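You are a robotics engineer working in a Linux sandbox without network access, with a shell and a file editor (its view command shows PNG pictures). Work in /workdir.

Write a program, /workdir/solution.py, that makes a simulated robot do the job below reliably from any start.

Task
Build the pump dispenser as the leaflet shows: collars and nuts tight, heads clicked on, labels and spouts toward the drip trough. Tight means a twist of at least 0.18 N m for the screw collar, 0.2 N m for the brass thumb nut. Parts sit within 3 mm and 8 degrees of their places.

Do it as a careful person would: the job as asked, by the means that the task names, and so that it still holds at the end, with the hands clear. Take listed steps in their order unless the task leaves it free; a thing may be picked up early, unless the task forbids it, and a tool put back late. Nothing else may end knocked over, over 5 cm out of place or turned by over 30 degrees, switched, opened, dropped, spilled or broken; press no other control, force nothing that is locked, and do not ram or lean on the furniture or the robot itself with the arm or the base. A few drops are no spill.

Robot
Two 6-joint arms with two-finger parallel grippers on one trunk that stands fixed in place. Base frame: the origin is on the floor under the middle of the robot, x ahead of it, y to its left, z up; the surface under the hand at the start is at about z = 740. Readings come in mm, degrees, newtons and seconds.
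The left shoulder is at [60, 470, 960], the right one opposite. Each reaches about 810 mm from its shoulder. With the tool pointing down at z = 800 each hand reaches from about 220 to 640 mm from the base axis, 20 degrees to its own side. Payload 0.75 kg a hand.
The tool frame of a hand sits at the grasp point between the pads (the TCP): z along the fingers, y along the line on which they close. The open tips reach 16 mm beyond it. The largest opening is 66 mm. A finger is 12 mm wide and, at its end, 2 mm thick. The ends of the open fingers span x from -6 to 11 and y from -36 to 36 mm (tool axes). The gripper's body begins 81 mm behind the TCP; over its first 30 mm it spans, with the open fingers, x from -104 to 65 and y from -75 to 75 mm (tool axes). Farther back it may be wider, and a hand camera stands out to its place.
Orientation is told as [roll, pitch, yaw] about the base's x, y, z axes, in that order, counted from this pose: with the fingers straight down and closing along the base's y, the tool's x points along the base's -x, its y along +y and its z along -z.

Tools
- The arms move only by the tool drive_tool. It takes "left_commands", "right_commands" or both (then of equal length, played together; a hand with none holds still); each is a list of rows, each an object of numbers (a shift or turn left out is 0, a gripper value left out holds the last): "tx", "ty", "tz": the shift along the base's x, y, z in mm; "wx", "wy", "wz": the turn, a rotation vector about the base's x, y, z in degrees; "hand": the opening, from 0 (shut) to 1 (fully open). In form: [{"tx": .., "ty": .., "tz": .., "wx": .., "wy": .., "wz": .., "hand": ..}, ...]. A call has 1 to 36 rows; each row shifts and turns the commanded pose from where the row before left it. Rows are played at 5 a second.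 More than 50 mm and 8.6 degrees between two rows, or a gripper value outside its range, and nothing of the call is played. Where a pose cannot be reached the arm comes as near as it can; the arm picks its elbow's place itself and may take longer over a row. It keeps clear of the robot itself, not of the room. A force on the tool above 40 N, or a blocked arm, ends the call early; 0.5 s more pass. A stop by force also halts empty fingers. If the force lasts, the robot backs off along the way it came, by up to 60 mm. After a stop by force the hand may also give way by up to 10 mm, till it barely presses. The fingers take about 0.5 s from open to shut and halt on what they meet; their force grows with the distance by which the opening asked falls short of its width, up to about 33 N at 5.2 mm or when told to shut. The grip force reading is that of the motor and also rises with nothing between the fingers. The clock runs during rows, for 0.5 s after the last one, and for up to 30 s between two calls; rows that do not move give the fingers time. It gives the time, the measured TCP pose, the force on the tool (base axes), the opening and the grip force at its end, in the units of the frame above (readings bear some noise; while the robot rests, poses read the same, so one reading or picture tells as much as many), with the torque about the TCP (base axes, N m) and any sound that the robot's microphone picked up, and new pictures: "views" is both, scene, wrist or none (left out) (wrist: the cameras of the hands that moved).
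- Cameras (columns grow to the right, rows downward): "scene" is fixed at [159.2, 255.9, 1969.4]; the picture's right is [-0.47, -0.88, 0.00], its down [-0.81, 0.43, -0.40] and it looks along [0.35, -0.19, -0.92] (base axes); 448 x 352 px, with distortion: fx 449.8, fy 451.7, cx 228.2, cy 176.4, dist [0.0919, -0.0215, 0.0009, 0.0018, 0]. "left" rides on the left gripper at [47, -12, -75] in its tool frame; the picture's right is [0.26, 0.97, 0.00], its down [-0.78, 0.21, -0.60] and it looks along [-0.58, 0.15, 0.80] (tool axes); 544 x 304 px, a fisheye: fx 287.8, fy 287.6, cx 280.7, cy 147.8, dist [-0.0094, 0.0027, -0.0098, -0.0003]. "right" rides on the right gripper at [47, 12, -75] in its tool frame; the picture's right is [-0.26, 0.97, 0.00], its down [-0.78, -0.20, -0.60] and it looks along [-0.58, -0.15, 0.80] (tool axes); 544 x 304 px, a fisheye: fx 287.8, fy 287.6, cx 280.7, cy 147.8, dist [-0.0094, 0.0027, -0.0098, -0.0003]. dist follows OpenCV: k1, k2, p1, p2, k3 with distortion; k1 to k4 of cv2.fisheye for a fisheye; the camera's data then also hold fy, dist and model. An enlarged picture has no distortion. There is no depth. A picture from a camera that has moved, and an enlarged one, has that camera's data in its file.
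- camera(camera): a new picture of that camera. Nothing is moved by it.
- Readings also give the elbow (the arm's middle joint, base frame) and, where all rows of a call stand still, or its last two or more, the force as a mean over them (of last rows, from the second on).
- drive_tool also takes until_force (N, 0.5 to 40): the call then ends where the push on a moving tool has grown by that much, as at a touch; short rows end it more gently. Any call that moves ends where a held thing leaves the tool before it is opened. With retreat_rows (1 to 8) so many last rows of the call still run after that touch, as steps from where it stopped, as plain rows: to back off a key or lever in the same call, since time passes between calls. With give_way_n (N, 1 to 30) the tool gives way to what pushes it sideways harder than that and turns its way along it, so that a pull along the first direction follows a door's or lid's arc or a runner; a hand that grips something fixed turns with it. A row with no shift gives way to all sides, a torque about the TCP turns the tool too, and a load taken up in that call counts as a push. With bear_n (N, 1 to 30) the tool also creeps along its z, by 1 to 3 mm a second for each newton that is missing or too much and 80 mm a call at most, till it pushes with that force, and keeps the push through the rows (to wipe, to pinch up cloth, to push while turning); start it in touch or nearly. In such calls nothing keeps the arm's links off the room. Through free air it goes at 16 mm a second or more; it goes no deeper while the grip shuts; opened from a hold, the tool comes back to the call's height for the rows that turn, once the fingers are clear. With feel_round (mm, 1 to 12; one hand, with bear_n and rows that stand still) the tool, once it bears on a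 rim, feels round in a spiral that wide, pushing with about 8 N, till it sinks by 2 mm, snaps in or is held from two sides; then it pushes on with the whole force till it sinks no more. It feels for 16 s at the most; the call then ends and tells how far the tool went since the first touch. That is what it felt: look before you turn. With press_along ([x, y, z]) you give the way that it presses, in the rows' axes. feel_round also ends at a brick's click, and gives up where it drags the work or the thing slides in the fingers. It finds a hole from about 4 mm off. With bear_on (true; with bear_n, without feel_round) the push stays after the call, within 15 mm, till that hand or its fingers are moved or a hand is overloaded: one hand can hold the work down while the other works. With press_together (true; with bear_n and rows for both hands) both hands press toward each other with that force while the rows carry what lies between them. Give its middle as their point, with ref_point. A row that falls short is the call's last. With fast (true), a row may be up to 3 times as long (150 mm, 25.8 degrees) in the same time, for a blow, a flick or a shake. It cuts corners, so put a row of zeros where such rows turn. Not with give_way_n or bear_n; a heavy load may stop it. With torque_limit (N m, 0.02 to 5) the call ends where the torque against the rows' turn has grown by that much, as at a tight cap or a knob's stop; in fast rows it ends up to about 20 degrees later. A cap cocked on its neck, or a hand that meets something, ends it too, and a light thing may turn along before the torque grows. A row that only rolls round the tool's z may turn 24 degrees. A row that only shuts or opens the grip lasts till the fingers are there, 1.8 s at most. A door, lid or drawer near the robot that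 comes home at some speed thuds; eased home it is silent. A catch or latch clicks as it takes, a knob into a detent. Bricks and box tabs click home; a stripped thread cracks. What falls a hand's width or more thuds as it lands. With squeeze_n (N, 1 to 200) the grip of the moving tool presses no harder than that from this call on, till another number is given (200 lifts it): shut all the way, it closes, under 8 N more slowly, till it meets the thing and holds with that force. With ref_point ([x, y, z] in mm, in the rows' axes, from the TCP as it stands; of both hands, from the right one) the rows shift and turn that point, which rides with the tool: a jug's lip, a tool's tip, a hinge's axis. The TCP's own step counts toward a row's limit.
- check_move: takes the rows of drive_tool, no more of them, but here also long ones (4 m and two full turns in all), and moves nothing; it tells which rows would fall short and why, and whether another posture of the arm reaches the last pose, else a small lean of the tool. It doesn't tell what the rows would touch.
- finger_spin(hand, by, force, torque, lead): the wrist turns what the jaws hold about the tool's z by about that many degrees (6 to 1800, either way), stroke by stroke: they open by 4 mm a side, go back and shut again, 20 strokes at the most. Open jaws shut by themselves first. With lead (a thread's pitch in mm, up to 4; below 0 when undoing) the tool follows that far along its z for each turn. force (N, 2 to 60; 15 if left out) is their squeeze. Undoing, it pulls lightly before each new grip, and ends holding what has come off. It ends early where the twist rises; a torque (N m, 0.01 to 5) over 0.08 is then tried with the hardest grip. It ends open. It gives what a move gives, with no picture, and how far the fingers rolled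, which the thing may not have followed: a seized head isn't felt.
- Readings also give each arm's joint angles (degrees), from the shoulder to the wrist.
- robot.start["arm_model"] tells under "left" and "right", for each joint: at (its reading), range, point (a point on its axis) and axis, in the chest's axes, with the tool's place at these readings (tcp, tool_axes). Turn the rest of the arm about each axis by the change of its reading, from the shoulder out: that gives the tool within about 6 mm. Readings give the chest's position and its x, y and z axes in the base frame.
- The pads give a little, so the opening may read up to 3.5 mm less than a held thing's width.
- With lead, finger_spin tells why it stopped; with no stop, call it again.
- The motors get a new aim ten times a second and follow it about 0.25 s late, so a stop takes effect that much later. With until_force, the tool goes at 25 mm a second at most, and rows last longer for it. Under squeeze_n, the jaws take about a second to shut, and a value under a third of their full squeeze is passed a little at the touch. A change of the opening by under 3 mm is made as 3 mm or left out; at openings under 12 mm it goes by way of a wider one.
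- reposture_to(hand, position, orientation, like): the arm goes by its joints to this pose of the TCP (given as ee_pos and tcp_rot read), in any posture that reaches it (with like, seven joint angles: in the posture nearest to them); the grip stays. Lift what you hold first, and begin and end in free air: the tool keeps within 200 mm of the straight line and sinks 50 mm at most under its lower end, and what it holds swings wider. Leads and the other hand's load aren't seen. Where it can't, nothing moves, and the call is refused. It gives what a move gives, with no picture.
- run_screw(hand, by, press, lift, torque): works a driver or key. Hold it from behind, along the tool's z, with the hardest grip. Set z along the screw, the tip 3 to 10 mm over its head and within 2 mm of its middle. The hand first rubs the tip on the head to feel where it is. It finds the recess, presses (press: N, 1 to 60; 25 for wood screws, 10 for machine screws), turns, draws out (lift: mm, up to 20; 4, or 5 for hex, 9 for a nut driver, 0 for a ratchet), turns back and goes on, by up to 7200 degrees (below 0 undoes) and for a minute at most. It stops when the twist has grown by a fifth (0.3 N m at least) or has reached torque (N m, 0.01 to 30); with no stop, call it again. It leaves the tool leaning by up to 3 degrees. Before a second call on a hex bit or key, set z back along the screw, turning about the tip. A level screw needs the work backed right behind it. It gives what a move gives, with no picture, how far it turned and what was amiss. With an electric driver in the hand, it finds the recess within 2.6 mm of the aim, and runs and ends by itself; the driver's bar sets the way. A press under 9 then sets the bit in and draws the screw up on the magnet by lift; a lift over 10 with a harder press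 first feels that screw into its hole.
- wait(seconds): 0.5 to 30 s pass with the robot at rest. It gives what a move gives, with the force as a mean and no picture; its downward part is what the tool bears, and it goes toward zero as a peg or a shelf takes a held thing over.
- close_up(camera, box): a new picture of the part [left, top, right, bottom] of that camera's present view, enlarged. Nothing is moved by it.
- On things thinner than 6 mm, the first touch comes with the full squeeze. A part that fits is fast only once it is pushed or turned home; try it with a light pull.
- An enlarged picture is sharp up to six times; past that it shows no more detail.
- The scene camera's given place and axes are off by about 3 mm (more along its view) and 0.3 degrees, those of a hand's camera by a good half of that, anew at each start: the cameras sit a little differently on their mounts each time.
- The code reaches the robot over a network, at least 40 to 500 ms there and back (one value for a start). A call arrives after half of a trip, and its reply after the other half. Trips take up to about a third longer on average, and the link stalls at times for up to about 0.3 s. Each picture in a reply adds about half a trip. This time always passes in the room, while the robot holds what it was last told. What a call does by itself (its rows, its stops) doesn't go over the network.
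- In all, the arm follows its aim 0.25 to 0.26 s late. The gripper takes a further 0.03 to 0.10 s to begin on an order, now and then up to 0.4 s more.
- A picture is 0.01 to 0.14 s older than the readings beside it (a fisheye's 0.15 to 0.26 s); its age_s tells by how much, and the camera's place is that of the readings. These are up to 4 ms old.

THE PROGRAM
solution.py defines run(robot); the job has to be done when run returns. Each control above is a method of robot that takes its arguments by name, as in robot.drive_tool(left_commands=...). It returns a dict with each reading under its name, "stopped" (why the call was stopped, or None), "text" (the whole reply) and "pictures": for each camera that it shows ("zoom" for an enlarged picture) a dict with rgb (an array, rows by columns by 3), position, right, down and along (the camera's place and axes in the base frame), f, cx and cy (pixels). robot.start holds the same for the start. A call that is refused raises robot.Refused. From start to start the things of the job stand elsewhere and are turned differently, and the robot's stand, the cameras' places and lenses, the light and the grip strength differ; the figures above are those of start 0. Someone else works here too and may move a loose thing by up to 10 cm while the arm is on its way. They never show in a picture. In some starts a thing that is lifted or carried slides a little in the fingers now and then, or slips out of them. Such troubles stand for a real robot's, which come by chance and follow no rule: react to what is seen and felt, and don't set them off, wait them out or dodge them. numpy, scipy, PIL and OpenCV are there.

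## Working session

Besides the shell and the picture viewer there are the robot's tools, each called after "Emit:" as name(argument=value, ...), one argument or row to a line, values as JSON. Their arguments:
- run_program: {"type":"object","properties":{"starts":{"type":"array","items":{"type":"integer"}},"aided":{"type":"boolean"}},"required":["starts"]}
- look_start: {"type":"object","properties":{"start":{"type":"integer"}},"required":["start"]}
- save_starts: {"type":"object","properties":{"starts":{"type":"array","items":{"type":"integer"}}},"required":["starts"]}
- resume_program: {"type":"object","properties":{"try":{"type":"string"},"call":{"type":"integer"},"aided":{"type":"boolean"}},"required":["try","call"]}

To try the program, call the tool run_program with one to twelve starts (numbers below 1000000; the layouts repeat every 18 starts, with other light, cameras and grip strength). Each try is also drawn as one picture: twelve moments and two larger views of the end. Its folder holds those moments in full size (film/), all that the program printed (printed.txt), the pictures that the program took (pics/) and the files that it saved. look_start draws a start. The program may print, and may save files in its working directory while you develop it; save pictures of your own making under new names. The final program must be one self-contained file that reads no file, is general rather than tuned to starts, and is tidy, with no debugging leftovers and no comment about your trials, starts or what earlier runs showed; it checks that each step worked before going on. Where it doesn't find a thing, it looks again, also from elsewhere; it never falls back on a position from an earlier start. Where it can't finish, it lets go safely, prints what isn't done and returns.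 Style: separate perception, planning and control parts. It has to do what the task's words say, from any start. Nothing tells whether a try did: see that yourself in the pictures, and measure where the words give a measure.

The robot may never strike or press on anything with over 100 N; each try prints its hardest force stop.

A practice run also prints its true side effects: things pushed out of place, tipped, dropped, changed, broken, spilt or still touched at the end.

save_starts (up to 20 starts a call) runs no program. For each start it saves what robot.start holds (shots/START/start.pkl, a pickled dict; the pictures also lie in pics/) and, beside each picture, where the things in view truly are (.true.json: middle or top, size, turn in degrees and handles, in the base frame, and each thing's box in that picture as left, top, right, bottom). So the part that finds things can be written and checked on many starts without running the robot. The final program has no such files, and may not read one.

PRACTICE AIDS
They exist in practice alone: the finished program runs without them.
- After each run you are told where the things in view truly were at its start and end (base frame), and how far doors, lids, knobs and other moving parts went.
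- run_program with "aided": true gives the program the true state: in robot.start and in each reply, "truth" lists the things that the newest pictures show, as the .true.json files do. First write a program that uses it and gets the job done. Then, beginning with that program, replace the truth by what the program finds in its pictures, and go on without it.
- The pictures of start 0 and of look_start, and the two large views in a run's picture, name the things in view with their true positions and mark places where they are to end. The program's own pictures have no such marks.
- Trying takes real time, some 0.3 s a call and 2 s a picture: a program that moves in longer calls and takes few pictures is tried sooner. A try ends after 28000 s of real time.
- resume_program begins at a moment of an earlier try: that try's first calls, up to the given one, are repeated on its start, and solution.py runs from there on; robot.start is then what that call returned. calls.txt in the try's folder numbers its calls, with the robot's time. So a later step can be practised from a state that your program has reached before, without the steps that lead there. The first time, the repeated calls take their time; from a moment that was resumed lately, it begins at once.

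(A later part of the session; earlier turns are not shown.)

Emit:
run_program(
  starts=[137,139,140,142,143,144,145,146,147,148,149,150],
)

```text
start 137: the program ran to its end; ended at 1641 s after 986 calls; force stops 0; side effects: none; picture: runs/059_start137/film.png
truly, at the start (base frame, mm): dispenser stand middle [601.0, 86.0, 812.0], turned -106.0 degrees; drip trough middle [420.0, 97.0, 749.0], turned -92.0 degrees; shampoo flask middle [341.0, 160.0, 793.0], turned -118.0 degrees; dip tube middle [617.0, 388.0, 821.0], turned -88.0 degrees; conditioner flask middle [533.0, 328.0, 793.0], turned -61.0 degrees; dip tube middle [619.0, 328.0, 821.0], turned -88.0 degrees; body wash flask middle [451.0, 304.0, 793.0], turned -85.0 degrees; dip tube middle [621.0, 268.0, 821.0], turned -88.0 degrees; locking bar middle [648.0, -272.0, 762.0], turned -65.0 degrees; screw collar middle [472.0, -71.0, 748.0], turned -74.0 degrees; pump head middle [589.0, -101.0, 751.0], turned -90.0 degrees; screw collar middle [372.0, -123.0, 748.0], turned -60.0 degrees; pump head middle [462.0, -121.0, 751.0], turned -89.0 degrees; screw collar middle [457.0, -223.0, 748.0], turned -127.0 degrees; pump head middle [484.0, -170.0, 751.0], turned -96.0 degrees; brass thumb nut middle [336.0, -213.0, 747.0], turned -127.0 degrees
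truly, at the end (base frame, mm): dispenser stand middle [366.0, 191.0, 812.0], turned -97.0 degrees; drip trough middle [333.0, 196.0, 759.0], turned -97.0 degrees; shampoo flask middle [394.0, 254.0, 803.0], turned -96.0 degrees; dip tube middle [395.0, 254.0, 829.0], turned -98.0 degrees; conditioner flask middle [387.0, 188.0, 803.0], turned -97.0 degrees; body wash flask middle [379.0, 122.0, 803.0], turned -97.0 degrees; dip tube middle [380.0, 122.0, 829.0], turned 38.0 degrees; locking bar middle [386.0, 189.0, 866.0], turned -97.0 degrees; screw collar middle [387.0, 188.0, 853.0], turned 179.0 degrees; pump head middle [377.0, 256.0, 898.0], turned -97.0 degrees; screw collar middle [394.0, 254.0, 853.0], turned -21.0 degrees; pump head middle [369.0, 190.0, 898.0], turned -98.0 degrees; screw collar middle [379.0, 122.0, 853.0], turned 173.0 degrees; pump head middle [361.0, 124.0, 897.0], turned -96.0 degrees; brass thumb nut middle [400.0, 300.0, 878.0], turned 127.0 degrees; brass thumb nut middle [374.0, 77.0, 878.0], turned -17.0 degrees
Trying again, as the pump head is not where it was.
The dispenser is built.

start 139: the program ran to its end; ended at 1987 s after 1019 calls; force stops 0; side effects: none; picture: runs/059_start139/film.png
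truly, at the start (base frame, mm): dispenser stand middle [572.0, 29.0, 812.0], turned -93.0 degrees; drip trough middle [431.0, 65.0, 749.0], turned -97.0 degrees; shampoo flask middle [435.0, 235.0, 793.0], turned -69.0 degrees; dip tube middle [713.0, 344.0, 821.0], turned -104.0 degrees; conditioner flask middle [594.0, 311.0, 793.0], turned -81.0 degrees; dip tube middle [699.0, 285.0, 821.0], turned -104.0 degrees; body wash flask middle [454.0, 327.0, 793.0], turned -97.0 degrees; dip tube middle [685.0, 227.0, 821.0], turned -104.0 degrees; locking bar middle [644.0, -318.0, 762.0], turned -90.0 degrees; screw collar middle [455.0, -112.0, 748.0], turned -82.0 degrees; pump head middle [579.0, -145.0, 751.0], turned -86.0 degrees; screw collar middle [333.0, -133.0, 748.0], turned -123.0 degrees; pump head middle [560.0, -192.0, 751.0], turned -88.0 degrees; screw collar middle [340.0, -281.0, 748.0], turned -64.0 degrees; pump head middle [433.0, -291.0, 751.0], turned -73.0 degrees; brass thumb nut middle [527.0, -416.0, 747.0], turned -119.0 degrees
truly, at the end (base frame, mm): dispenser stand middle [413.0, 231.0, 812.0], turned -80.0 degrees; drip trough middle [380.0, 225.0, 759.0], turned -80.0 degrees; shampoo flask middle [423.0, 299.0, 803.0], turned -81.0 degrees; dip tube middle [422.0, 299.0, 829.0], turned -28.0 degrees; conditioner flask middle [434.0, 234.0, 803.0], turned -81.0 degrees; dip tube middle [434.0, 234.0, 829.0], turned -22.0 degrees; body wash flask middle [445.0, 169.0, 803.0], turned -82.0 degrees; dip tube middle [445.0, 169.0, 829.0], turned -87.0 degrees; locking bar middle [433.0, 234.0, 866.0], turned -80.0 degrees; screw collar middle [434.0, 234.0, 853.0], turned 26.0 degrees; pump head middle [427.0, 166.0, 897.0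], turned -81.0 degrees; screw collar middle [445.0, 169.0, 853.0], turned -109.0 degrees; pump head middle [404.0, 296.0, 897.0], turned -81.0 degrees; screw collar middle [423.0, 299.0, 853.0], turned -25.0 degrees; pump head middle [416.0, 231.0, 897.0], turned -81.0 degrees; brass thumb nut middle [453.0, 124.0, 878.0], turned 85.0 degrees
Trying again, as the screw collar is not where it was.
The dispenser is built.

start 140: the program ran to its end; ended at 1687 s after 974 calls; force stops 0; side effects: none; picture: runs/059_start140/film.png
truly, at the start (base frame, mm): dispenser stand middle [604.0, 134.0, 812.0], turned -117.0 degrees; drip trough middle [457.0, 246.0, 749.0], turned -93.0 degrees; shampoo flask middle [337.0, 256.0, 793.0], turned -85.0 degrees; dip tube middle [565.0, 463.0, 821.0], turned -68.0 degrees; conditioner flask middle [402.0, 339.0, 793.0], turned -96.0 degrees; dip tube middle [588.0, 407.0, 821.0], turned -68.0 degrees; body wash flask middle [418.0, 408.0, 793.0], turned -75.0 degrees; dip tube middle [611.0, 352.0, 821.0], turned -68.0 degrees; locking bar middle [619.0, -192.0, 762.0], turned -77.0 degrees; screw collar middle [316.0, 55.0, 748.0], turned -73.0 degrees; pump head middle [522.0, -58.0, 751.0], turned -94.0 degrees; screw collar middle [406.0, -94.0, 748.0], turned -63.0 degrees; pump head middle [414.0, -25.0, 751.0], turned -83.0 degrees; screw collar middle [349.0, -156.0, 748.0], turned -102.0 degrees; pump head middle [523.0, -142.0, 751.0], turned -64.0 degrees; brass thumb nut middle [391.0, -212.0, 747.0], turned -82.0 degrees
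truly, at the end (base frame, mm): dispenser stand middle [454.0, 203.0, 812.0], turned -120.0 degrees; drip trough middle [425.0, 220.0, 759.0], turned 60.0 degrees; shampoo flask middle [505.0, 250.0, 803.0], turned -121.0 degrees; dip tube middle [505.0, 250.0, 829.0], turned -104.0 degrees; conditioner flask middle [472.0, 192.0, 803.0], turned -121.0 degrees; dip tube middle [472.0, 193.0, 829.0], turned -101.0 degrees; body wash flask middle [440.0, 135.0, 803.0], turned -120.0 degrees; dip tube middle [440.0, 135.0, 829.0], turned -129.0 degrees; locking bar middle [472.0, 192.0, 866.0], turned -120.0 degrees; screw collar middle [472.0, 192.0, 853.0], turned 30.0 degrees; pump head middle [489.0, 259.0, 898.0], turned -119.0 degrees; screw collar middle [440.0, 135.0, 853.0], turned 45.0 degrees; pump head middle [456.0, 201.0, 897.0], turned -119.0 degrees; screw collar middle [505.0, 250.0, 853.0], turned -169.0 degrees; pump head middle [424.0, 144.0, 899.0], turned -119.0 degrees; brass thumb nut middle [528.0, 290.0, 878.0], turned 175.0 degrees
The dispenser is built.

start 142: the program ran to its end; ended at 2244 s after 1281 calls; force stops 0; side effects: none; picture: runs/059_start142/film.png
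truly, at the start (base frame, mm): dispenser stand middle [534.0, 94.0, 812.0], turned -93.0 degrees; drip trough middle [395.0, 141.0, 749.0], turned -87.0 degrees; shampoo flask middle [334.0, 169.0, 793.0], turned -79.0 degrees; dip tube middle [644.0, 432.0, 821.0], turned -97.0 degrees; conditioner flask middle [524.0, 310.0, 793.0], turned -106.0 degrees; dip tube middle [637.0, 372.0, 821.0], turned -97.0 degrees; body wash flask middle [459.0, 456.0, 793.0], turned -49.0 degrees; dip tube middle [630.0, 313.0, 821.0], turned -97.0 degrees; locking bar middle [629.0, -240.0, 762.0], turned -96.0 degrees; screw collar middle [343.0, -78.0, 748.0], turned -56.0 degrees; pump head middle [412.0, -7.0, 751.0], turned -66.0 degrees; screw collar middle [434.0, -119.0, 748.0], turned -66.0 degrees; pump head middle [510.0, -107.0, 751.0], turned -68.0 degrees; screw collar middle [544.0, -280.0, 748.0], turned -125.0 degrees; pump head middle [435.0, -229.0, 751.0], turned -87.0 degrees; brass thumb nut middle [340.0, -262.0, 747.0], turned -110.0 degrees
truly, at the end (base frame, mm): dispenser stand middle [452.0, 243.0, 812.0], turned -82.0 degrees; drip trough middle [419.0, 239.0, 759.0], turned -82.0 degrees; shampoo flask middle [464.0, 311.0, 803.0], turned -82.0 degrees; dip tube middle [463.0, 310.0, 829.0], turned -70.0 degrees; conditioner flask middle [473.0, 246.0, 803.0], turned -83.0 degrees; dip tube middle [473.0, 246.0, 829.0], turned 29.0 degrees; body wash flask middle [482.0, 180.0, 803.0], turned -84.0 degrees; dip tube middle [482.0, 181.0, 829.0], turned 132.0 degrees; locking bar middle [473.0, 246.0, 866.0], turned 98.0 degrees; screw collar middle [473.0, 246.0, 853.0], turned -73.0 degrees; pump head middle [464.0, 178.0, 897.0], turned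 -81.0 degrees; screw collar middle [464.0, 311.0, 853.0], turned -84.0 degrees; pump head middle [455.0, 244.0, 898.0], turned -81.0 degrees; screw collar middle [482.0, 180.0, 853.0], turned 102.0 degrees; pump head middle [445.0, 308.0, 898.0], turned -82.0 degrees; brass thumb nut middle [458.0, 357.0, 878.0], turned 111.0 degrees
Trying again, as the locking bar slipped out of the fingers.
Trying again, as the locking bar has turned in the fingers.
Trying again, as the locking bar has turned in the fingers.
Trying again, as the locking bar has turned in the fingers.
Trying again, as the locking bar has turned in the fingers.
Trying again, as the locking bar has turned in the fingers.
Trying again, as the locking bar has turned in the fingers.
Trying again, as the thumb nut slipped out of the fingers.
Trying again, as the thumb nut is not where it was.
The dispenser is built.

start 143: the program ran to its end; ended at 318 s after 163 calls; force stops 0; side effects: none; picture: runs/059_start143/film.png
truly, at the start (base frame, mm): dispenser stand middle [538.0, 57.0, 812.0], turned -96.0 degrees; drip trough middle [410.0, 49.0, 749.0], turned -84.0 degrees; shampoo flask middle [381.0, 220.0, 793.0], turned -126.0 degrees; dip tube middle [511.0, 450.0, 821.0], turned -56.0 degrees; conditioner flask middle [432.0, 307.0, 793.0], turned -70.0 degrees; dip tube middle [545.0, 400.0, 821.0], turned -56.0 degrees; body wash flask middle [423.0, 420.0, 793.0], turned -62.0 degrees; dip tube middle [578.0, 350.0, 821.0], turned -56.0 degrees; locking bar middle [637.0, -233.0, 762.0], turned -68.0 degrees; screw collar middle [368.0, -118.0, 748.0], turned -103.0 degrees; pump head middle [504.0, -135.0, 751.0], turned -84.0 degrees; screw collar middle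 [430.0, -148.0, 748.0], turned -51.0 degrees; pump head middle [529.0, -185.0, 751.0], turned -85.0 degrees; screw collar middle [449.0, -224.0, 748.0], turned -99.0 degrees; pump head middle [528.0, -283.0, 751.0], turned -89.0 degrees; brass thumb nut middle [458.0, -325.0, 747.0], turned -83.0 degrees
truly, at the end (base frame, mm): dispenser stand middle [421.0, 181.0, 812.0], turned -95.0 degrees; drip trough middle [495.0, 345.0, 749.0], turned -69.0 degrees; shampoo flask middle [294.0, -79.0, 793.0], turned 90.0 degrees; dip tube middle [511.0, 450.0, 821.0], turned -56.0 degrees; conditioner flask middle [356.0, 538.0, 793.0], turned -69.0 degrees; dip tube middle [544.0, 400.0, 821.0], turned -56.0 degrees; body wash flask middle [419.0, 418.0, 793.0], turned -68.0 degrees; dip tube middle [579.0, 351.0, 821.0], turned -56.0 degrees; locking bar middle [637.0, -233.0, 762.0], turned -68.0 degrees; screw collar middle [368.0, -118.0, 748.0], turned -103.0 degrees; pump head middle [504.0, -135.0, 751.0], turned -84.0 degrees; screw collar middle [430.0, -148.0, 748.0], turned -51.0 degrees; pump head middle [529.0, -185.0, 751.0], turned -85.0 degrees; screw collar middle [449.0, -224.0, 748.0], turned -99.0 degrees; pump head middle [528.0, -283.0, 751.0], turned -89.0 degrees; brass thumb nut middle [458.0, -325.0, 747.0], turned -83.0 degrees
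Trying again, as the shampoo flask slipped out of the fingers.
Trying again, as the conditioner flask slipped out of the fingers.
Trying again, as the drip trough slipped out of the fingers.
Trying again, as no drip trough can be taken to its place.
Trying again, as no drip trough can be taken to its place.
Trying again, as no drip trough can be taken to its place.
Trying again, as no drip trough can be taken to its place.
Trying again, as no drip trough can be taken to its place.
Trying again, as no drip trough can be taken to its place.
Trying again, as no drip trough can be taken to its place.
Trying again, as no drip trough can be taken to its place.
Trying again, as no drip trough can be taken to its place.
Trying again, as no drip trough can be taken to its place.
Trying again, as no drip trough can be taken to its place.
Trying again, as no drip trough can be taken to its place.
Trying again, as no drip trough can be taken to its place.
Trying again, as no drip trough can be taken to its place.
Trying again, as no drip trough can be taken to its place.
Trying again, as no drip trough can be taken to its place.
Trying again, as no drip trough can be taken to its place.
Trying again, as no drip trough can be taken to its place.
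Giving up, as no drip trough can be taken to its place.
Not done: drip trough, shampoo flask, conditioner flask, body wash flask, dip tube, dip tube, dip tube, screw collar, screw collar, screw collar, locking bar, thumb nut, thumb nut, pump head, pump head, pump head.

start 144: the program ran to its end; ended at 1574 s after 934 calls; force stops 0; side effects: none; picture: runs/059_start144/film.png
truly, at the start (base frame, mm): dispenser stand middle [573.0, 53.0, 812.0], turned -85.0 degrees; drip trough middle [405.0, 40.0, 749.0], turned -104.0 degrees; shampoo flask middle [511.0, 244.0, 793.0], turned -111.0 degrees; dip tube middle [669.0, 391.0, 821.0], turned -85.0 degrees; conditioner flask middle [437.0, 248.0, 793.0], turned -67.0 degrees; dip tube middle [674.0, 331.0, 821.0], turned -85.0 degrees; body wash flask middle [589.0, 296.0, 793.0], turned -93.0 degrees; dip tube middle [679.0, 271.0, 821.0], turned -85.0 degrees; locking bar middle [641.0, -311.0, 762.0], turned -94.0 degrees; screw collar middle [396.0, -146.0, 748.0], turned -64.0 degrees; pump head middle [541.0, -118.0, 751.0], turned -113.0 degrees; screw collar middle [433.0, -206.0, 748.0], turned -99.0 degrees; pump head middle [510.0, -194.0, 751.0], turned -115.0 degrees; screw collar middle [327.0, -158.0, 748.0], turned -59.0 degrees; pump head middle [423.0, -276.0, 751.0], turned -108.0 degrees; brass thumb nut middle [359.0, -360.0, 747.0], turned -124.0 degrees
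truly, at the end (base frame, mm): dispenser stand middle [404.0, 191.0, 812.0], turned -79.0 degrees; drip trough middle [370.0, 186.0, 759.0], turned -79.0 degrees; shampoo flask middle [412.0, 260.0, 803.0], turned -81.0 degrees; dip tube middle [411.0, 260.0, 829.0], turned 27.0 degrees; conditioner flask middle [425.0, 195.0, 803.0], turned -80.0 degrees; dip tube middle [424.0, 195.0, 829.0], turned -66.0 degrees; body wash flask middle [437.0, 131.0, 803.0], turned -80.0 degrees; dip tube middle [437.0, 131.0, 829.0], turned -104.0 degrees; locking bar middle [424.0, 195.0, 866.0], turned -79.0 degrees; screw collar middle [412.0, 260.0, 853.0], turned -122.0 degrees; pump head middle [419.0, 127.0, 897.0], turned -79.0 degrees; screw collar middle [437.0, 131.0, 853.0], turned -80.0 degrees; pump head middle [393.0, 256.0, 897.0], turned -79.0 degrees; screw collar middle [425.0, 195.0, 853.0], turned -61.0 degrees; pump head middle [406.0, 192.0, 896.0], turned -78.0 degrees; brass thumb nut middle [403.0, 305.0, 878.0], turned 143.0 degrees
The dispenser is built.

start 145: the program ran to its end; ended at 1953 s after 982 calls; force stops 0; side effects: none; picture: runs/059_start145/film.png
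truly, at the start (base frame, mm): dispenser stand middle [597.0, 42.0, 812.0], turned -108.0 degrees; drip trough middle [402.0, -23.0, 749.0], turned -66.0 degrees; shampoo flask middle [337.0, 184.0, 793.0], turned -103.0 degrees; dip tube middle [559.0, 375.0, 821.0], turned -54.0 degrees; conditioner flask middle [360.0, 314.0, 793.0], turned -118.0 degrees; dip tube middle [594.0, 326.0, 821.0], turned -54.0 degrees; body wash flask middle [452.0, 335.0, 793.0], turned -56.0 degrees; dip tube middle [629.0, 278.0, 821.0], turned -54.0 degrees; locking bar middle [604.0, -308.0, 762.0], turned -80.0 degrees; screw collar middle [306.0, -71.0, 748.0], turned -103.0 degrees; pump head middle [508.0, -144.0, 751.0], turned -104.0 degrees; screw collar middle [343.0, -187.0, 748.0], turned -125.0 degrees; pump head middle [512.0, -195.0, 751.0], turned -95.0 degrees; screw collar middle [440.0, -210.0, 748.0], turned -118.0 degrees; pump head middle [477.0, -285.0, 751.0], turned -87.0 degrees; brass thumb nut middle [537.0, -371.0, 747.0], turned -86.0 degrees
truly, at the end (base frame, mm): dispenser stand middle [452.0, 208.0, 812.0], turned -99.0 degrees; drip trough middle [419.0, 214.0, 759.0], turned -99.0 degrees; shampoo flask middle [483.0, 270.0, 803.0], turned -101.0 degrees; dip tube middle [483.0, 270.0, 829.0], turned -55.0 degrees; conditioner flask middle [473.0, 205.0, 803.0], turned -100.0 degrees; dip tube middle [472.0, 204.0, 829.0], turned -73.0 degrees; body wash flask middle [462.0, 140.0, 803.0], turned -100.0 degrees; dip tube middle [462.0, 140.0, 829.0], turned -39.0 degrees; locking bar middle [473.0, 205.0, 866.0], turned -99.0 degrees; screw collar middle [462.0, 140.0, 853.0], turned 118.0 degrees; pump head middle [454.0, 207.0,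 897.0], turned -100.0 degrees; screw collar middle [473.0, 205.0, 853.0], turned 32.0 degrees; pump head middle [465.0, 273.0, 898.0], turned -100.0 degrees; screw collar middle [483.0, 270.0, 853.0], turned -44.0 degrees; pump head middle [443.0, 143.0, 897.0], turned -100.0 degrees; brass thumb nut middle [455.0, 94.0, 878.0], turned 32.0 degrees
Trying again, as the shampoo flask slipped out of the fingers.
Trying again, as the conditioner flask slipped out of the fingers.
Trying again, as the conditioner flask has moved.
Trying again, as the thumb nut slipped out of the fingers.
The dispenser is built.

start 146: the program ran to its end; ended at 1705 s after 926 calls; force stops 0; side effects: none; picture: runs/059_start146/film.png
truly, at the start (base frame, mm): dispenser stand middle [519.0, 119.0, 812.0], turned -85.0 degrees; drip trough middle [387.0, 90.0, 749.0], turned -62.0 degrees; shampoo flask middle [548.0, 372.0, 793.0], turned -76.0 degrees; dip tube middle [646.0, 431.0, 821.0], turned -89.0 degrees; conditioner flask middle [333.0, 358.0, 793.0], turned -67.0 degrees; dip tube middle [647.0, 371.0, 821.0], turned -89.0 degrees; body wash flask middle [386.0, 490.0, 793.0], turned -52.0 degrees; dip tube middle [648.0, 311.0, 821.0], turned -89.0 degrees; locking bar middle [637.0, -196.0, 762.0], turned -76.0 degrees; screw collar middle [400.0, -96.0, 748.0], turned -71.0 degrees; pump head middle [482.0, -94.0, 751.0], turned -93.0 degrees; screw collar middle [413.0, -165.0, 748.0], turned -80.0 degrees; pump head middle [481.0, -164.0, 751.0], turned -87.0 degrees; screw collar middle [487.0, -212.0, 748.0], turned -85.0 degrees; pump head middle [551.0, -210.0, 751.0], turned -80.0 degrees; brass thumb nut middle [419.0, -253.0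, 747.0], turned -47.0 degrees
truly, at the end (base frame, mm): dispenser stand middle [418.0, 205.0, 812.0], turned -87.0 degrees; drip trough middle [384.0, 202.0, 759.0], turned -87.0 degrees; shampoo flask middle [435.0, 272.0, 803.0], turned -89.0 degrees; dip tube middle [435.0, 272.0, 829.0], turned -63.0 degrees; conditioner flask middle [439.0, 206.0, 803.0], turned -88.0 degrees; dip tube middle [439.0, 206.0, 829.0], turned 90.0 degrees; body wash flask middle [442.0, 140.0, 803.0], turned -88.0 degrees; dip tube middle [443.0, 141.0, 829.0], turned -91.0 degrees; locking bar middle [439.0, 206.0, 866.0], turned -87.0 degrees; screw collar middle [442.0, 140.0, 853.0], turned 24.0 degrees; pump head middle [424.0, 140.0, 897.0], turned -87.0 degrees; screw collar middle [439.0, 206.0, 853.0], turned -44.0 degrees; pump head middle [421.0, 205.0, 898.0], turned -87.0 degrees; screw collar middle [435.0, 272.0, 853.0], turned 66.0 degrees; pump head middle [417.0, 271.0, 897.0], turned -88.0 degrees; brass thumb nut middle [433.0, 318.0, 878.0], turned -173.0 degrees
The dispenser is built.

start 147: the program ran to its end; ended at 1615 s after 911 calls; force stops 0; side effects: none; picture: runs/059_start147/film.png
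truly, at the start (base frame, mm): dispenser stand middle [586.0, 109.0, 812.0], turned -91.0 degrees; drip trough middle [419.0, 79.0, 749.0], turned -120.0 degrees; shampoo flask middle [476.0, 312.0, 793.0], turned -67.0 degrees; dip tube middle [660.0, 425.0, 821.0], turned -84.0 degrees; conditioner flask middle [383.0, 288.0, 793.0], turned -114.0 degrees; dip tube middle [666.0, 365.0, 821.0], turned -84.0 degrees; body wash flask middle [519.0, 458.0, 793.0], turned -75.0 degrees; dip tube middle [672.0, 305.0, 821.0], turned -84.0 degrees; locking bar middle [599.0, -230.0, 762.0], turned -96.0 degrees; screw collar middle [427.0, -58.0, 748.0], turned -101.0 degrees; pump head middle [556.0, -69.0, 751.0], turned -95.0 degrees; screw collar middle [375.0, -65.0, 748.0], turned -100.0 degrees; pump head middle [473.0, -137.0, 751.0], turned -134.0 degrees; screw collar middle [388.0, -184.0, 748.0], turned -125.0 degrees; pump head middle [455.0, -212.0, 751.0], turned -78.0 degrees; brass thumb nut middle [533.0, -282.0, 747.0], turned -128.0 degrees
truly, at the end (base frame, mm): dispenser stand middle [435.0, 212.0, 812.0], turned -89.0 degrees; drip trough middle [401.0, 210.0, 759.0], turned -89.0 degrees; shampoo flask middle [455.0, 278.0, 803.0], turned -90.0 degrees; dip tube middle [455.0, 278.0, 829.0], turned 46.0 degrees; conditioner flask middle [456.0, 212.0, 803.0], turned -91.0 degrees; dip tube middle [456.0, 212.0, 829.0], turned 21.0 degrees; body wash flask middle [457.0, 146.0, 803.0], turned -90.0 degrees; dip tube middle [458.0, 147.0, 829.0], turned -15.0 degrees; locking bar middle [457.0, 212.0, 866.0], turned -89.0 degrees; screw collar middle [457.0, 146.0, 853.0], turned -10.0 degrees; pump head middle [438.0, 212.0, 897.0],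 turned -89.0 degrees; screw collar middle [456.0, 212.0, 853.0], turned 29.0 degrees; pump head middle [437.0, 278.0, 898.0], turned -90.0 degrees; screw collar middle [455.0, 278.0, 853.0], turned -42.0 degrees; pump head middle [440.0, 146.0, 897.0], turned -90.0 degrees; brass thumb nut middle [454.0, 324.0, 878.0], turned 143.0 degrees
The dispenser is built.

start 148: the program ran to its end; ended at 1785 s after 1092 calls; force stops 0; side effects: none; picture: runs/059_start148/film.png
truly, at the start (base frame, mm): dispenser stand middle [580.0, 42.0, 812.0], turned -122.0 degrees; drip trough middle [393.0, 44.0, 749.0], turned -84.0 degrees; shampoo flask middle [374.0, 191.0, 793.0], turned -100.0 degrees; dip tube middle [596.0, 430.0, 821.0], turned -103.0 degrees; conditioner flask middle [564.0, 234.0, 793.0], turned -72.0 degrees; dip tube middle [582.0, 372.0, 821.0], turned -103.0 degrees; body wash flask middle [336.0, 383.0, 793.0], turned -79.0 degrees; dip tube middle [568.0, 313.0, 821.0], turned -103.0 degrees; locking bar middle [602.0, -252.0, 762.0], turned -82.0 degrees; screw collar middle [376.0, -132.0, 748.0], turned -83.0 degrees; pump head middle [519.0, -137.0, 751.0], turned -95.0 degrees; screw collar middle [445.0, -146.0, 748.0], turned -71.0 degrees; pump head middle [473.0, -209.0, 751.0], turned -104.0 degrees; screw collar middle [329.0, -241.0, 748.0], turned -73.0 degrees; pump head middle [513.0, -309.0, 751.0], turned -106.0 degrees; brass thumb nut middle [450.0, -362.0, 747.0], turned -94.0 degrees
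truly, at the end (base frame, mm): dispenser stand middle [431.0, 162.0, 812.0], turned -131.0 degrees; drip trough middle [405.0, 184.0, 759.0], turned 49.0 degrees; shampoo flask middle [489.0, 198.0, 803.0], turned -132.0 degrees; dip tube middle [403.0, 97.0, 829.0], turned -146.0 degrees; conditioner flask middle [446.0, 148.0, 803.0], turned -132.0 degrees; dip tube middle [447.0, 148.0, 829.0], turned 165.0 degrees; body wash flask middle [403.0, 98.0, 803.0], turned -131.0 degrees; dip tube middle [489.0, 199.0, 829.0], turned -131.0 degrees; locking bar middle [446.0, 148.0, 866.0], turned 49.0 degrees; screw collar middle [489.0, 198.0, 853.0], turned 166.0 degrees; pump head middle [433.0, 160.0, 898.0], turned -131.0 degrees; screw collar middle [446.0, 148.0, 853.0], turned -144.0 degrees; pump head middle [475.0, 210.0, 897.0], turned -131.0 degrees; screw collar middle [403.0, 98.0, 853.0], turned -122.0 degrees; pump head middle [389.0, 109.0, 897.0], turned -130.0 degrees; brass thumb nut middle [520.0, 233.0, 878.0], turned -44.0 degrees
Trying again, as the drip trough does not sit right.
Trying again, as the thumb nut is not where it was.
The dispenser is built.

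start 149: the program ran to its end; ended at 1599 s after 896 calls; force stops 0; side effects: none; picture: runs/059_start149/film.png
truly, at the start (base frame, mm): dispenser stand middle [520.0, 39.0, 812.0], turned -94.0 degrees; drip trough middle [404.0, 86.0, 749.0], turned -93.0 degrees; shampoo flask middle [478.0, 259.0, 793.0], turned -94.0 degrees; dip tube middle [646.0, 275.0, 821.0], turned -90.0 degrees; conditioner flask middle [339.0, 258.0, 793.0], turned -97.0 degrees; dip tube middle [646.0, 215.0, 821.0], turned -90.0 degrees; body wash flask middle [348.0, 332.0, 793.0], turned -83.0 degrees; dip tube middle [647.0, 155.0, 821.0], turned -90.0 degrees; locking bar middle [608.0, -258.0, 762.0], turned -82.0 degrees; screw collar middle [345.0, -108.0, 748.0], turned -69.0 degrees; pump head middle [635.0, -62.0, 751.0], turned -99.0 degrees; screw collar middle [383.0, -191.0, 748.0], turned -83.0 degrees; pump head middle [523.0, -167.0, 751.0], turned -58.0 degrees; screw collar middle [437.0, -199.0, 748.0], turned -89.0 degrees; pump head middle [513.0, -322.0, 751.0], turned -103.0 degrees; brass thumb nut middle [324.0, -294.0, 747.0], turned -79.0 degrees
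truly, at the end (base frame, mm): dispenser stand middle [465.0, 279.0, 812.0], turned -81.0 degrees; drip trough middle [432.0, 275.0, 759.0], turned -81.0 degrees; shampoo flask middle [475.0, 348.0, 803.0], turned -82.0 degrees; dip tube middle [476.0, 348.0, 829.0], turned -8.0 degrees; conditioner flask middle [486.0, 283.0, 803.0], turned -82.0 degrees; body wash flask middle [496.0, 217.0, 803.0], turned -82.0 degrees; dip tube middle [496.0, 218.0, 829.0], turned -6.0 degrees; locking bar middle [486.0, 283.0, 866.0], turned 99.0 degrees; screw collar middle [475.0, 348.0, 853.0], turned -60.0 degrees; pump head middle [458.0, 345.0, 897.0], turned -81.0 degrees; screw collar middle [486.0, 283.0, 853.0], turned -175.0 degrees; pump head middle [478.0, 215.0, 897.0], turned -81.0 degrees; screw collar middle [496.0, 217.0, 853.0], turned -54.0 degrees; pump head middle [468.0, 280.0, 898.0], turned -82.0 degrees; brass thumb nut middle [468.0, 393.0, 878.0], turned 102.0 degrees; brass thumb nut middle [504.0, 172.0, 878.0], turned -162.0 degrees
Trying again, as the locking bar slipped out of the fingers.
The dispenser is built.

start 150: the program ran to its end; ended at 1740 s after 947 calls; force stops 0; side effects: none; picture: runs/059_start150/film.png
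truly, at the start (base frame, mm): dispenser stand middle [575.0, 65.0, 812.0], turned -82.0 degrees; drip trough middle [431.0, 36.0, 749.0], turned -104.0 degrees; shampoo flask middle [429.0, 203.0, 793.0], turned -81.0 degrees; dip tube middle [567.0, 393.0, 821.0], turned -73.0 degrees; conditioner flask middle [469.0, 299.0, 793.0], turned -62.0 degrees; dip tube middle [584.0, 335.0, 821.0], turned -73.0 degrees; body wash flask middle [459.0, 393.0, 793.0], turned -127.0 degrees; dip tube middle [601.0, 278.0, 821.0], turned -73.0 degrees; locking bar middle [617.0, -270.0, 762.0], turned -87.0 degrees; screw collar middle [390.0, -129.0, 748.0], turned -72.0 degrees; pump head middle [570.0, -110.0, 751.0], turned -102.0 degrees; screw collar middle [458.0, -164.0, 748.0], turned -66.0 degrees; pump head middle [525.0, -218.0, 751.0], turned -87.0 degrees; screw collar middle [356.0, -204.0, 748.0], turned -108.0 degrees; pump head middle [455.0, -280.0, 751.0], turned -85.0 degrees; brass thumb nut middle [421.0, -344.0, 747.0], turned -82.0 degrees
truly, at the end (base frame, mm): dispenser stand middle [395.0, 206.0, 812.0], turned -72.0 degrees; drip trough middle [363.0, 196.0, 759.0], turned 108.0 degrees; shampoo flask middle [395.0, 275.0, 803.0], turned -73.0 degrees; dip tube middle [395.0, 275.0, 829.0], turned -91.0 degrees; conditioner flask middle [415.0, 212.0, 803.0], turned -73.0 degrees; body wash flask middle [436.0, 149.0, 803.0], turned -72.0 degrees; dip tube middle [436.0, 149.0, 829.0], turned 106.0 degrees; locking bar middle [414.0, 213.0, 866.0], turned 108.0 degrees; screw collar middle [415.0, 212.0, 853.0], turned -53.0 degrees; pump head middle [378.0, 270.0, 897.0], turned -74.0 degrees; screw collar middle [436.0, 149.0, 853.0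], turned -11.0 degrees; pump head middle [398.0, 207.0, 898.0], turned -73.0 degrees; screw collar middle [395.0, 275.0, 853.0], turned -26.0 degrees; pump head middle [418.0, 144.0, 897.0], turned -73.0 degrees; brass thumb nut middle [380.0, 319.0, 878.0], turned 146.0 degrees; brass thumb nut middle [450.0, 106.0, 878.0], turned 160.0 degrees
Trying again, as the screw collar is not where it was.
The dispenser is built.
```

```bash
cd /workdir; cmp solution.py keep/solution_v16_final.py && echo same; du -sh runs; ls runs/059_start143; ls runs/059_start143/pics | tail -12; tail -12 runs/059_start143/calls.txt | cut -c1-160
```

```text
same
1.8G	runs
calls.txt
film
film.png
pics
printed.txt
solution.py
165_left.json
165_left.png
177_left.json
177_left.png
180_left.json
180_left.png
182_left.json
182_left.png
185_left.json
185_left.png
194_zoom.json
194_zoom.png
152 272.0 s camera
153 273.9 s drive_tool
154 274.2 s camera
155 275.5 s drive_tool
156 277.5 s drive_tool
157 281.0 s drive_tool
158 283.5 s drive_tool
159 284.5 s reposture_to
160 288.0 s drive_tool
161 289.7 s drive_tool
162 290.0 s close_up
163 317.7 s drive_tool
```

View /workdir/runs/059_start143/film.png

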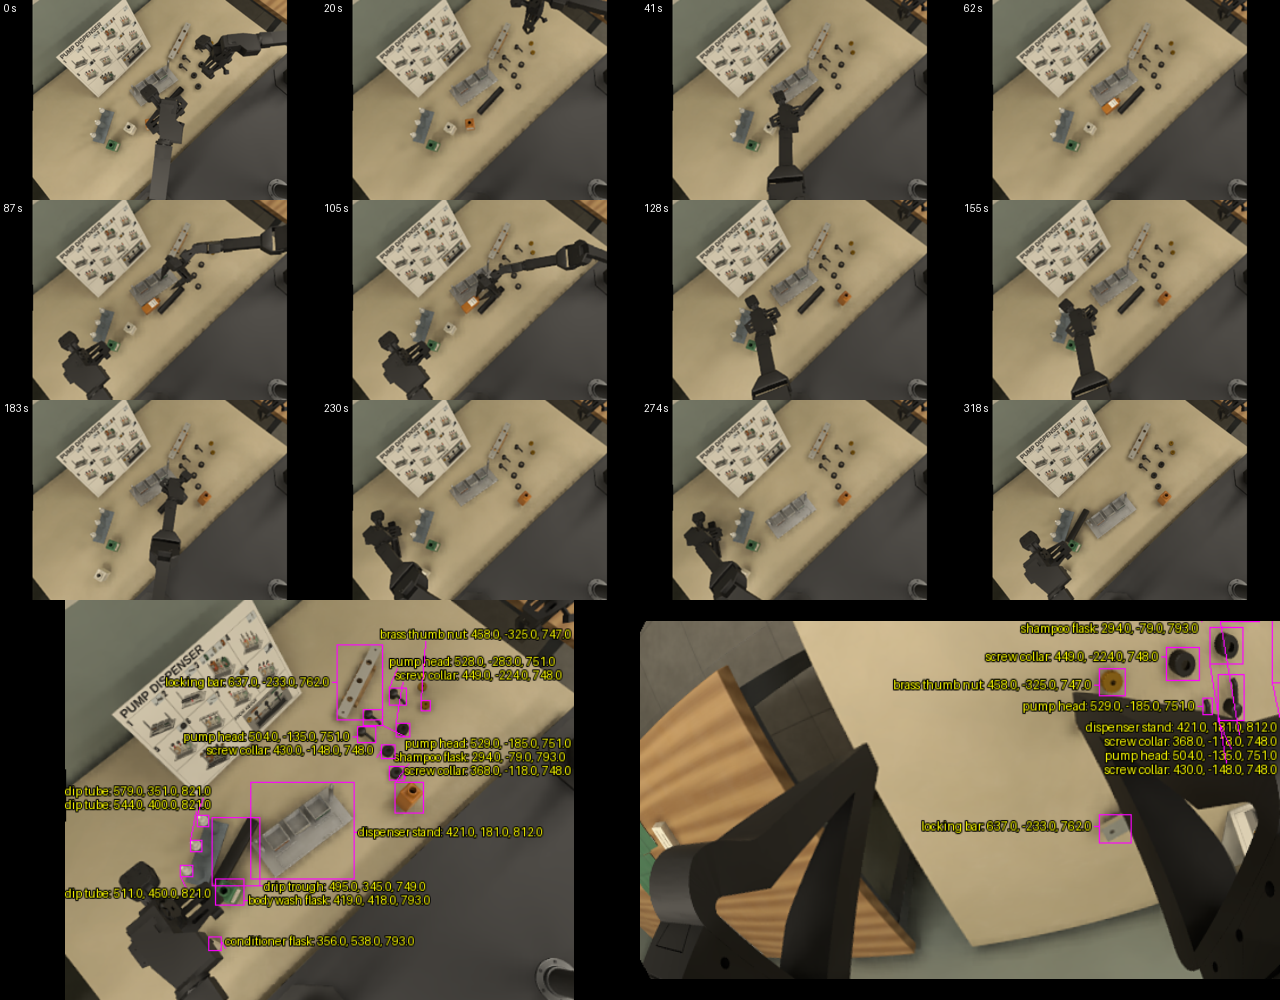

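```bash
cd /workdir; ls dev; nproc; cat dev/fake.py; cat dev/fk; cat dev/ed.py
```

```text
G.pkl
G2.pkl
cal.py
cams.pkl
dims.txt
ed.py
errfit.py
fake.py
fing.py
fing2.py
fk
foot.py
geo.py
hs.py
jerr.py
kin0.py
kreg.py
lg
lib.py
m2.py
mk.py
montage.py
ov
pano.py
rp.py
sc.py
t1.py
t2.py
t20.py
t21.py
t22.py
t23.py
t24.py
t3.py
t30.py
t31.py
t32.py
t33.py
t34.py
t35.py
t36.py
t37.py
t38.py
t39.py
t4.py
t5.py
t6.py
t7.py
t8.py
tab.py
tw.py
x0.py
x1.py
x2.py
x3.py
x4.py
x5.py
x6.py
x7.py
xflip.py
xl.py
2
# kinematic stand-in for the robot: tests planning and paths with perfect knowledge
exec(open('/workdir/dev/lib.py').read())
import traceback
class Fake:
    class Refused(Exception): pass
    def __init__(s,n):
        s.start=pickle.load(open(f'/workdir/shots/{n%18}/start.pkl','rb')); s.t=0; s.calls=0
        s.q={h:np.delete(s.start[h+'_joint angles'],2) for h in SIDES}; s.cmd={h:tool_pose(h,s.q[h]) for h in SIDES}; s.w={h:66. for h in SIDES}; s.g=Give(); s.notes=[]
    def reply(s):
        r=dict(stopped=None,text='',time=s.t); s.calls+=1
        for h in SIDES:
            P=tool_pose(h,s.q[h]); r[h+'_ee_pos']=P[:3,3]; r[h+'_tcp_rot']=Rotation.from_matrix(P[:3,:3]@TOOL_DOWN).as_euler('xyz',degrees=True); r[h+'_width']=s.w[h]; r[h+'_torque']=r[h+'_ft_force']=np.zeros(3); r[h+'_joint angles']=np.insert(s.q[h],2,0)
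        return r
    def step(s,h):
        a=joints_for(h,s.cmd[h])
        if a[2]<13 or a[1]>70 or abs(a[5])>175 or a[4]<8 or a[4]>126: s.notes.append(f'LIMIT {a.round()}')
        a=a+s.g.expected(gravity_load(h,s.q[h]),np.zeros(6)); s.q[h]=np.clip(s.q[h],a-s.g.terms[:,2],a+s.g.terms[:,2])
    def drive_tool(s,**k):
        for h in SIDES:
            rows=k.get(h+'_commands')
            if not rows: continue
            s.t+=len(rows)*.2+.7; w=s.job.world; hand=w.hands[h]; worst=(99,)
            skins=[(t,t.skin) for t in w.all() if t is not hand.held]
            for r in rows:
                tw=np.array([r.get(x,0) for x in Arm.ROW_KEYS]); assert np.linalg.norm(tw[:3])<50 and np.linalg.norm(tw[3:])<(25.8 if k.get('fast') else 8.6)
                s.cmd[h]=twist_about(s.cmd[h][:3,3],tw)@s.cmd[h]; s.step(h); P=tool_pose(h,s.q[h])
                if 'hand' in r:
                    near=[t for t in w.all() if t.handle and np.linalg.norm(t.grip_point-apply(P,PAD))<8]
                    s.w[h]=max(r['hand']*66,near[0].handle.width-1 if near else 0)
                for t,sk in skins:
                    if np.linalg.norm(t.position-P[:3,3])<450 and (not t.handle or np.linalg.norm(t.grip_point-apply(P,PAD))>25) and not(t.kind is STAND and s.w[h]<1):
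                        worst=min(worst,(round(clearance(P,s.w[h],sk),1),t.kind.name))
            if worst[0]<4: s.notes.append(f'{worst[1]} {worst[0]}')
        return s.reply()
    def reposture_to(s,hand,position,orientation,like):
        s.cmd[hand]=pose_of(position,Rotation.from_euler('xyz',orientation,degrees=True).as_matrix()@TOOL_DOWN); s.step(hand); s.t+=1.2; return s.reply()
    def camera(s,camera): return s.start
class Stub:
    def confirms(s,t): return True
    def calibrate(s): pass
    def printed(s,f,face): return abs(wrap(yaw_of(f.pose)+face))<45
    def track(s,*a,**k): return s
Arm.sight=lambda s:Stub()
Place.seats=lambda s,t:np.linalg.norm(s.miss(t)[:3])<7
def rub_in(a,p): pass
def trace(cls,name,f):
    old=getattr(cls,name)
    def new(s,*a,**k):
        print(' ',f(s,*a),end='')
        try: return old(s,*a,**k)
        finally:
            if s.robot.notes: print(' !',list(dict.fromkeys(s.robot.notes))[:3],end=''); s.robot.notes.clear()
    setattr(cls,name,new)
trace(Robot,'pick',lambda s,c:f'{c.hand.side[0].upper()}:{c.thing.kind.name.split()[0 if c.thing.kind in FLASKS else -1][:4]}({c.cost:.1f} t{180-tilt_of(c.grip):.0f})')
trace(Robot,'set_down',lambda s,a,p:'>' if not isinstance(p,tuple) or p[0][0,3]>320 else f'x{p[0][0,3]:.0f}')
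trace(Robot,'drag',lambda s,st,d:f'DRAG {d.hand.side} c{d.cost:.1f} y{d.hook[1,3]:.0f} t{180-tilt_of(d.hook):.0f} {d.shift[:2].round()}')
trace(Robot,'insert',lambda s,*a:'')
trace(Robot,'peer_at',lambda s,*a:'o')
Screwing.run=lambda s:(s.turn(0),setattr(s.thing,'local',shifted(s.thing.local,-s.place.miss(s.thing)[2]*UP)),s.wind_back(),s.turn(320),True)[-1]
def snaps_on(arm):
    h=min(arm.world.all(HEAD),key=lambda t:np.linalg.norm(t.position-arm.hand.position)); h.local=shifted(h.local,-2.5*UP); return True
def main(n):
    found=pickle.load(open(f'/workdir/keep/s{18+n%18}/found.pkl','rb'))
    if n%18==13: found+=[('screw collar',upright(333,-133)),('screw collar',upright(340,-281)),('thumb nut',upright(400,-380))]
    def find(sight,t,area=None):
        i=[a for a,_ in found].index(t.kind.name); r.job.world.put(t,None,found.pop(i)[1],np.ones(6)*.1); return True
    Sight.find=find; Robot.locate=lambda s,things,area=None:all([find(None,t) for t in things])
    r=Fake(n); r.job=j=Job(r); t0=time.time(); print('==',n,end='')
    for h in j.world.hands.values(): j.world.covariance[h.joint_block,h.joint_block]*=1e-6
    try:
        for i,st in enumerate(j.steps()):
            st()
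            if i==0: im=topview(j.world,col=(200,200,200))
    except Setback as e: print(' SETBACK',e)
    cv2.imwrite(f'/tmp/top{n}.png',topview(j.world,im)); globals()['J']=j
    print(f'\n   sim {r.t:.0f}s calls {r.calls} cpu {time.time()-t0:.0f}s')
if __name__=='__main__':
    for n in map(int,sys.argv[1:]): main(n)
#!/bin/bash
# planning test on all layouts, brief output
cd /workdir; export OMP_NUM_THREADS=1; (python dev/fake.py 0 1 2 3 4 5 6 7 8 > /tmp/f1.txt 2>&1 & python dev/fake.py 9 10 11 12 13 14 15 16 17 > /tmp/f2.txt 2>&1; wait)
cat /tmp/f1.txt /tmp/f2.txt | tr -d '\n' | sed "s/==/\n/g" | sed "s/  */ /g; s/ t0)/)/g; s/[LR]:[a-z]*([0-2]\.[0-9]\( t[12].\)\?)//g; s/ [>o]//g; s/'stand [0-9.]*',\?//g; s/! \[ *\]//g; s/L:tube([23]\.. t..)//g; s/L:trou(6..)//; s/'stand -[0-4]\..',\?//g; s/! \[ *\]//g; s/L:tube([345][^)]*)//g; s/! \['stand -2.4'\]//; s/calls.*//; s/  */ /g" | cut -c1-400
def sub(f,a,b):
    f='/workdir/src/'+f if '/' not in f else f
    import glob; f=glob.glob(f+'*')[0]
    s=open(f).read(); assert s.count(a)==1,(f,s.count(a),a); open(f,'w').write(s.replace(a,b))
def between(f,a,b,new):
    import glob; f=glob.glob('/workdir/src/'+f+'*')[0]
    s=open(f).read(); assert s.count(a)==1,(f,s.count(a),a); i=s.index(a); j=s.index(b,i+1) if b else len(s); open(f,'w').write(s[:i]+new+s[j:])
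```

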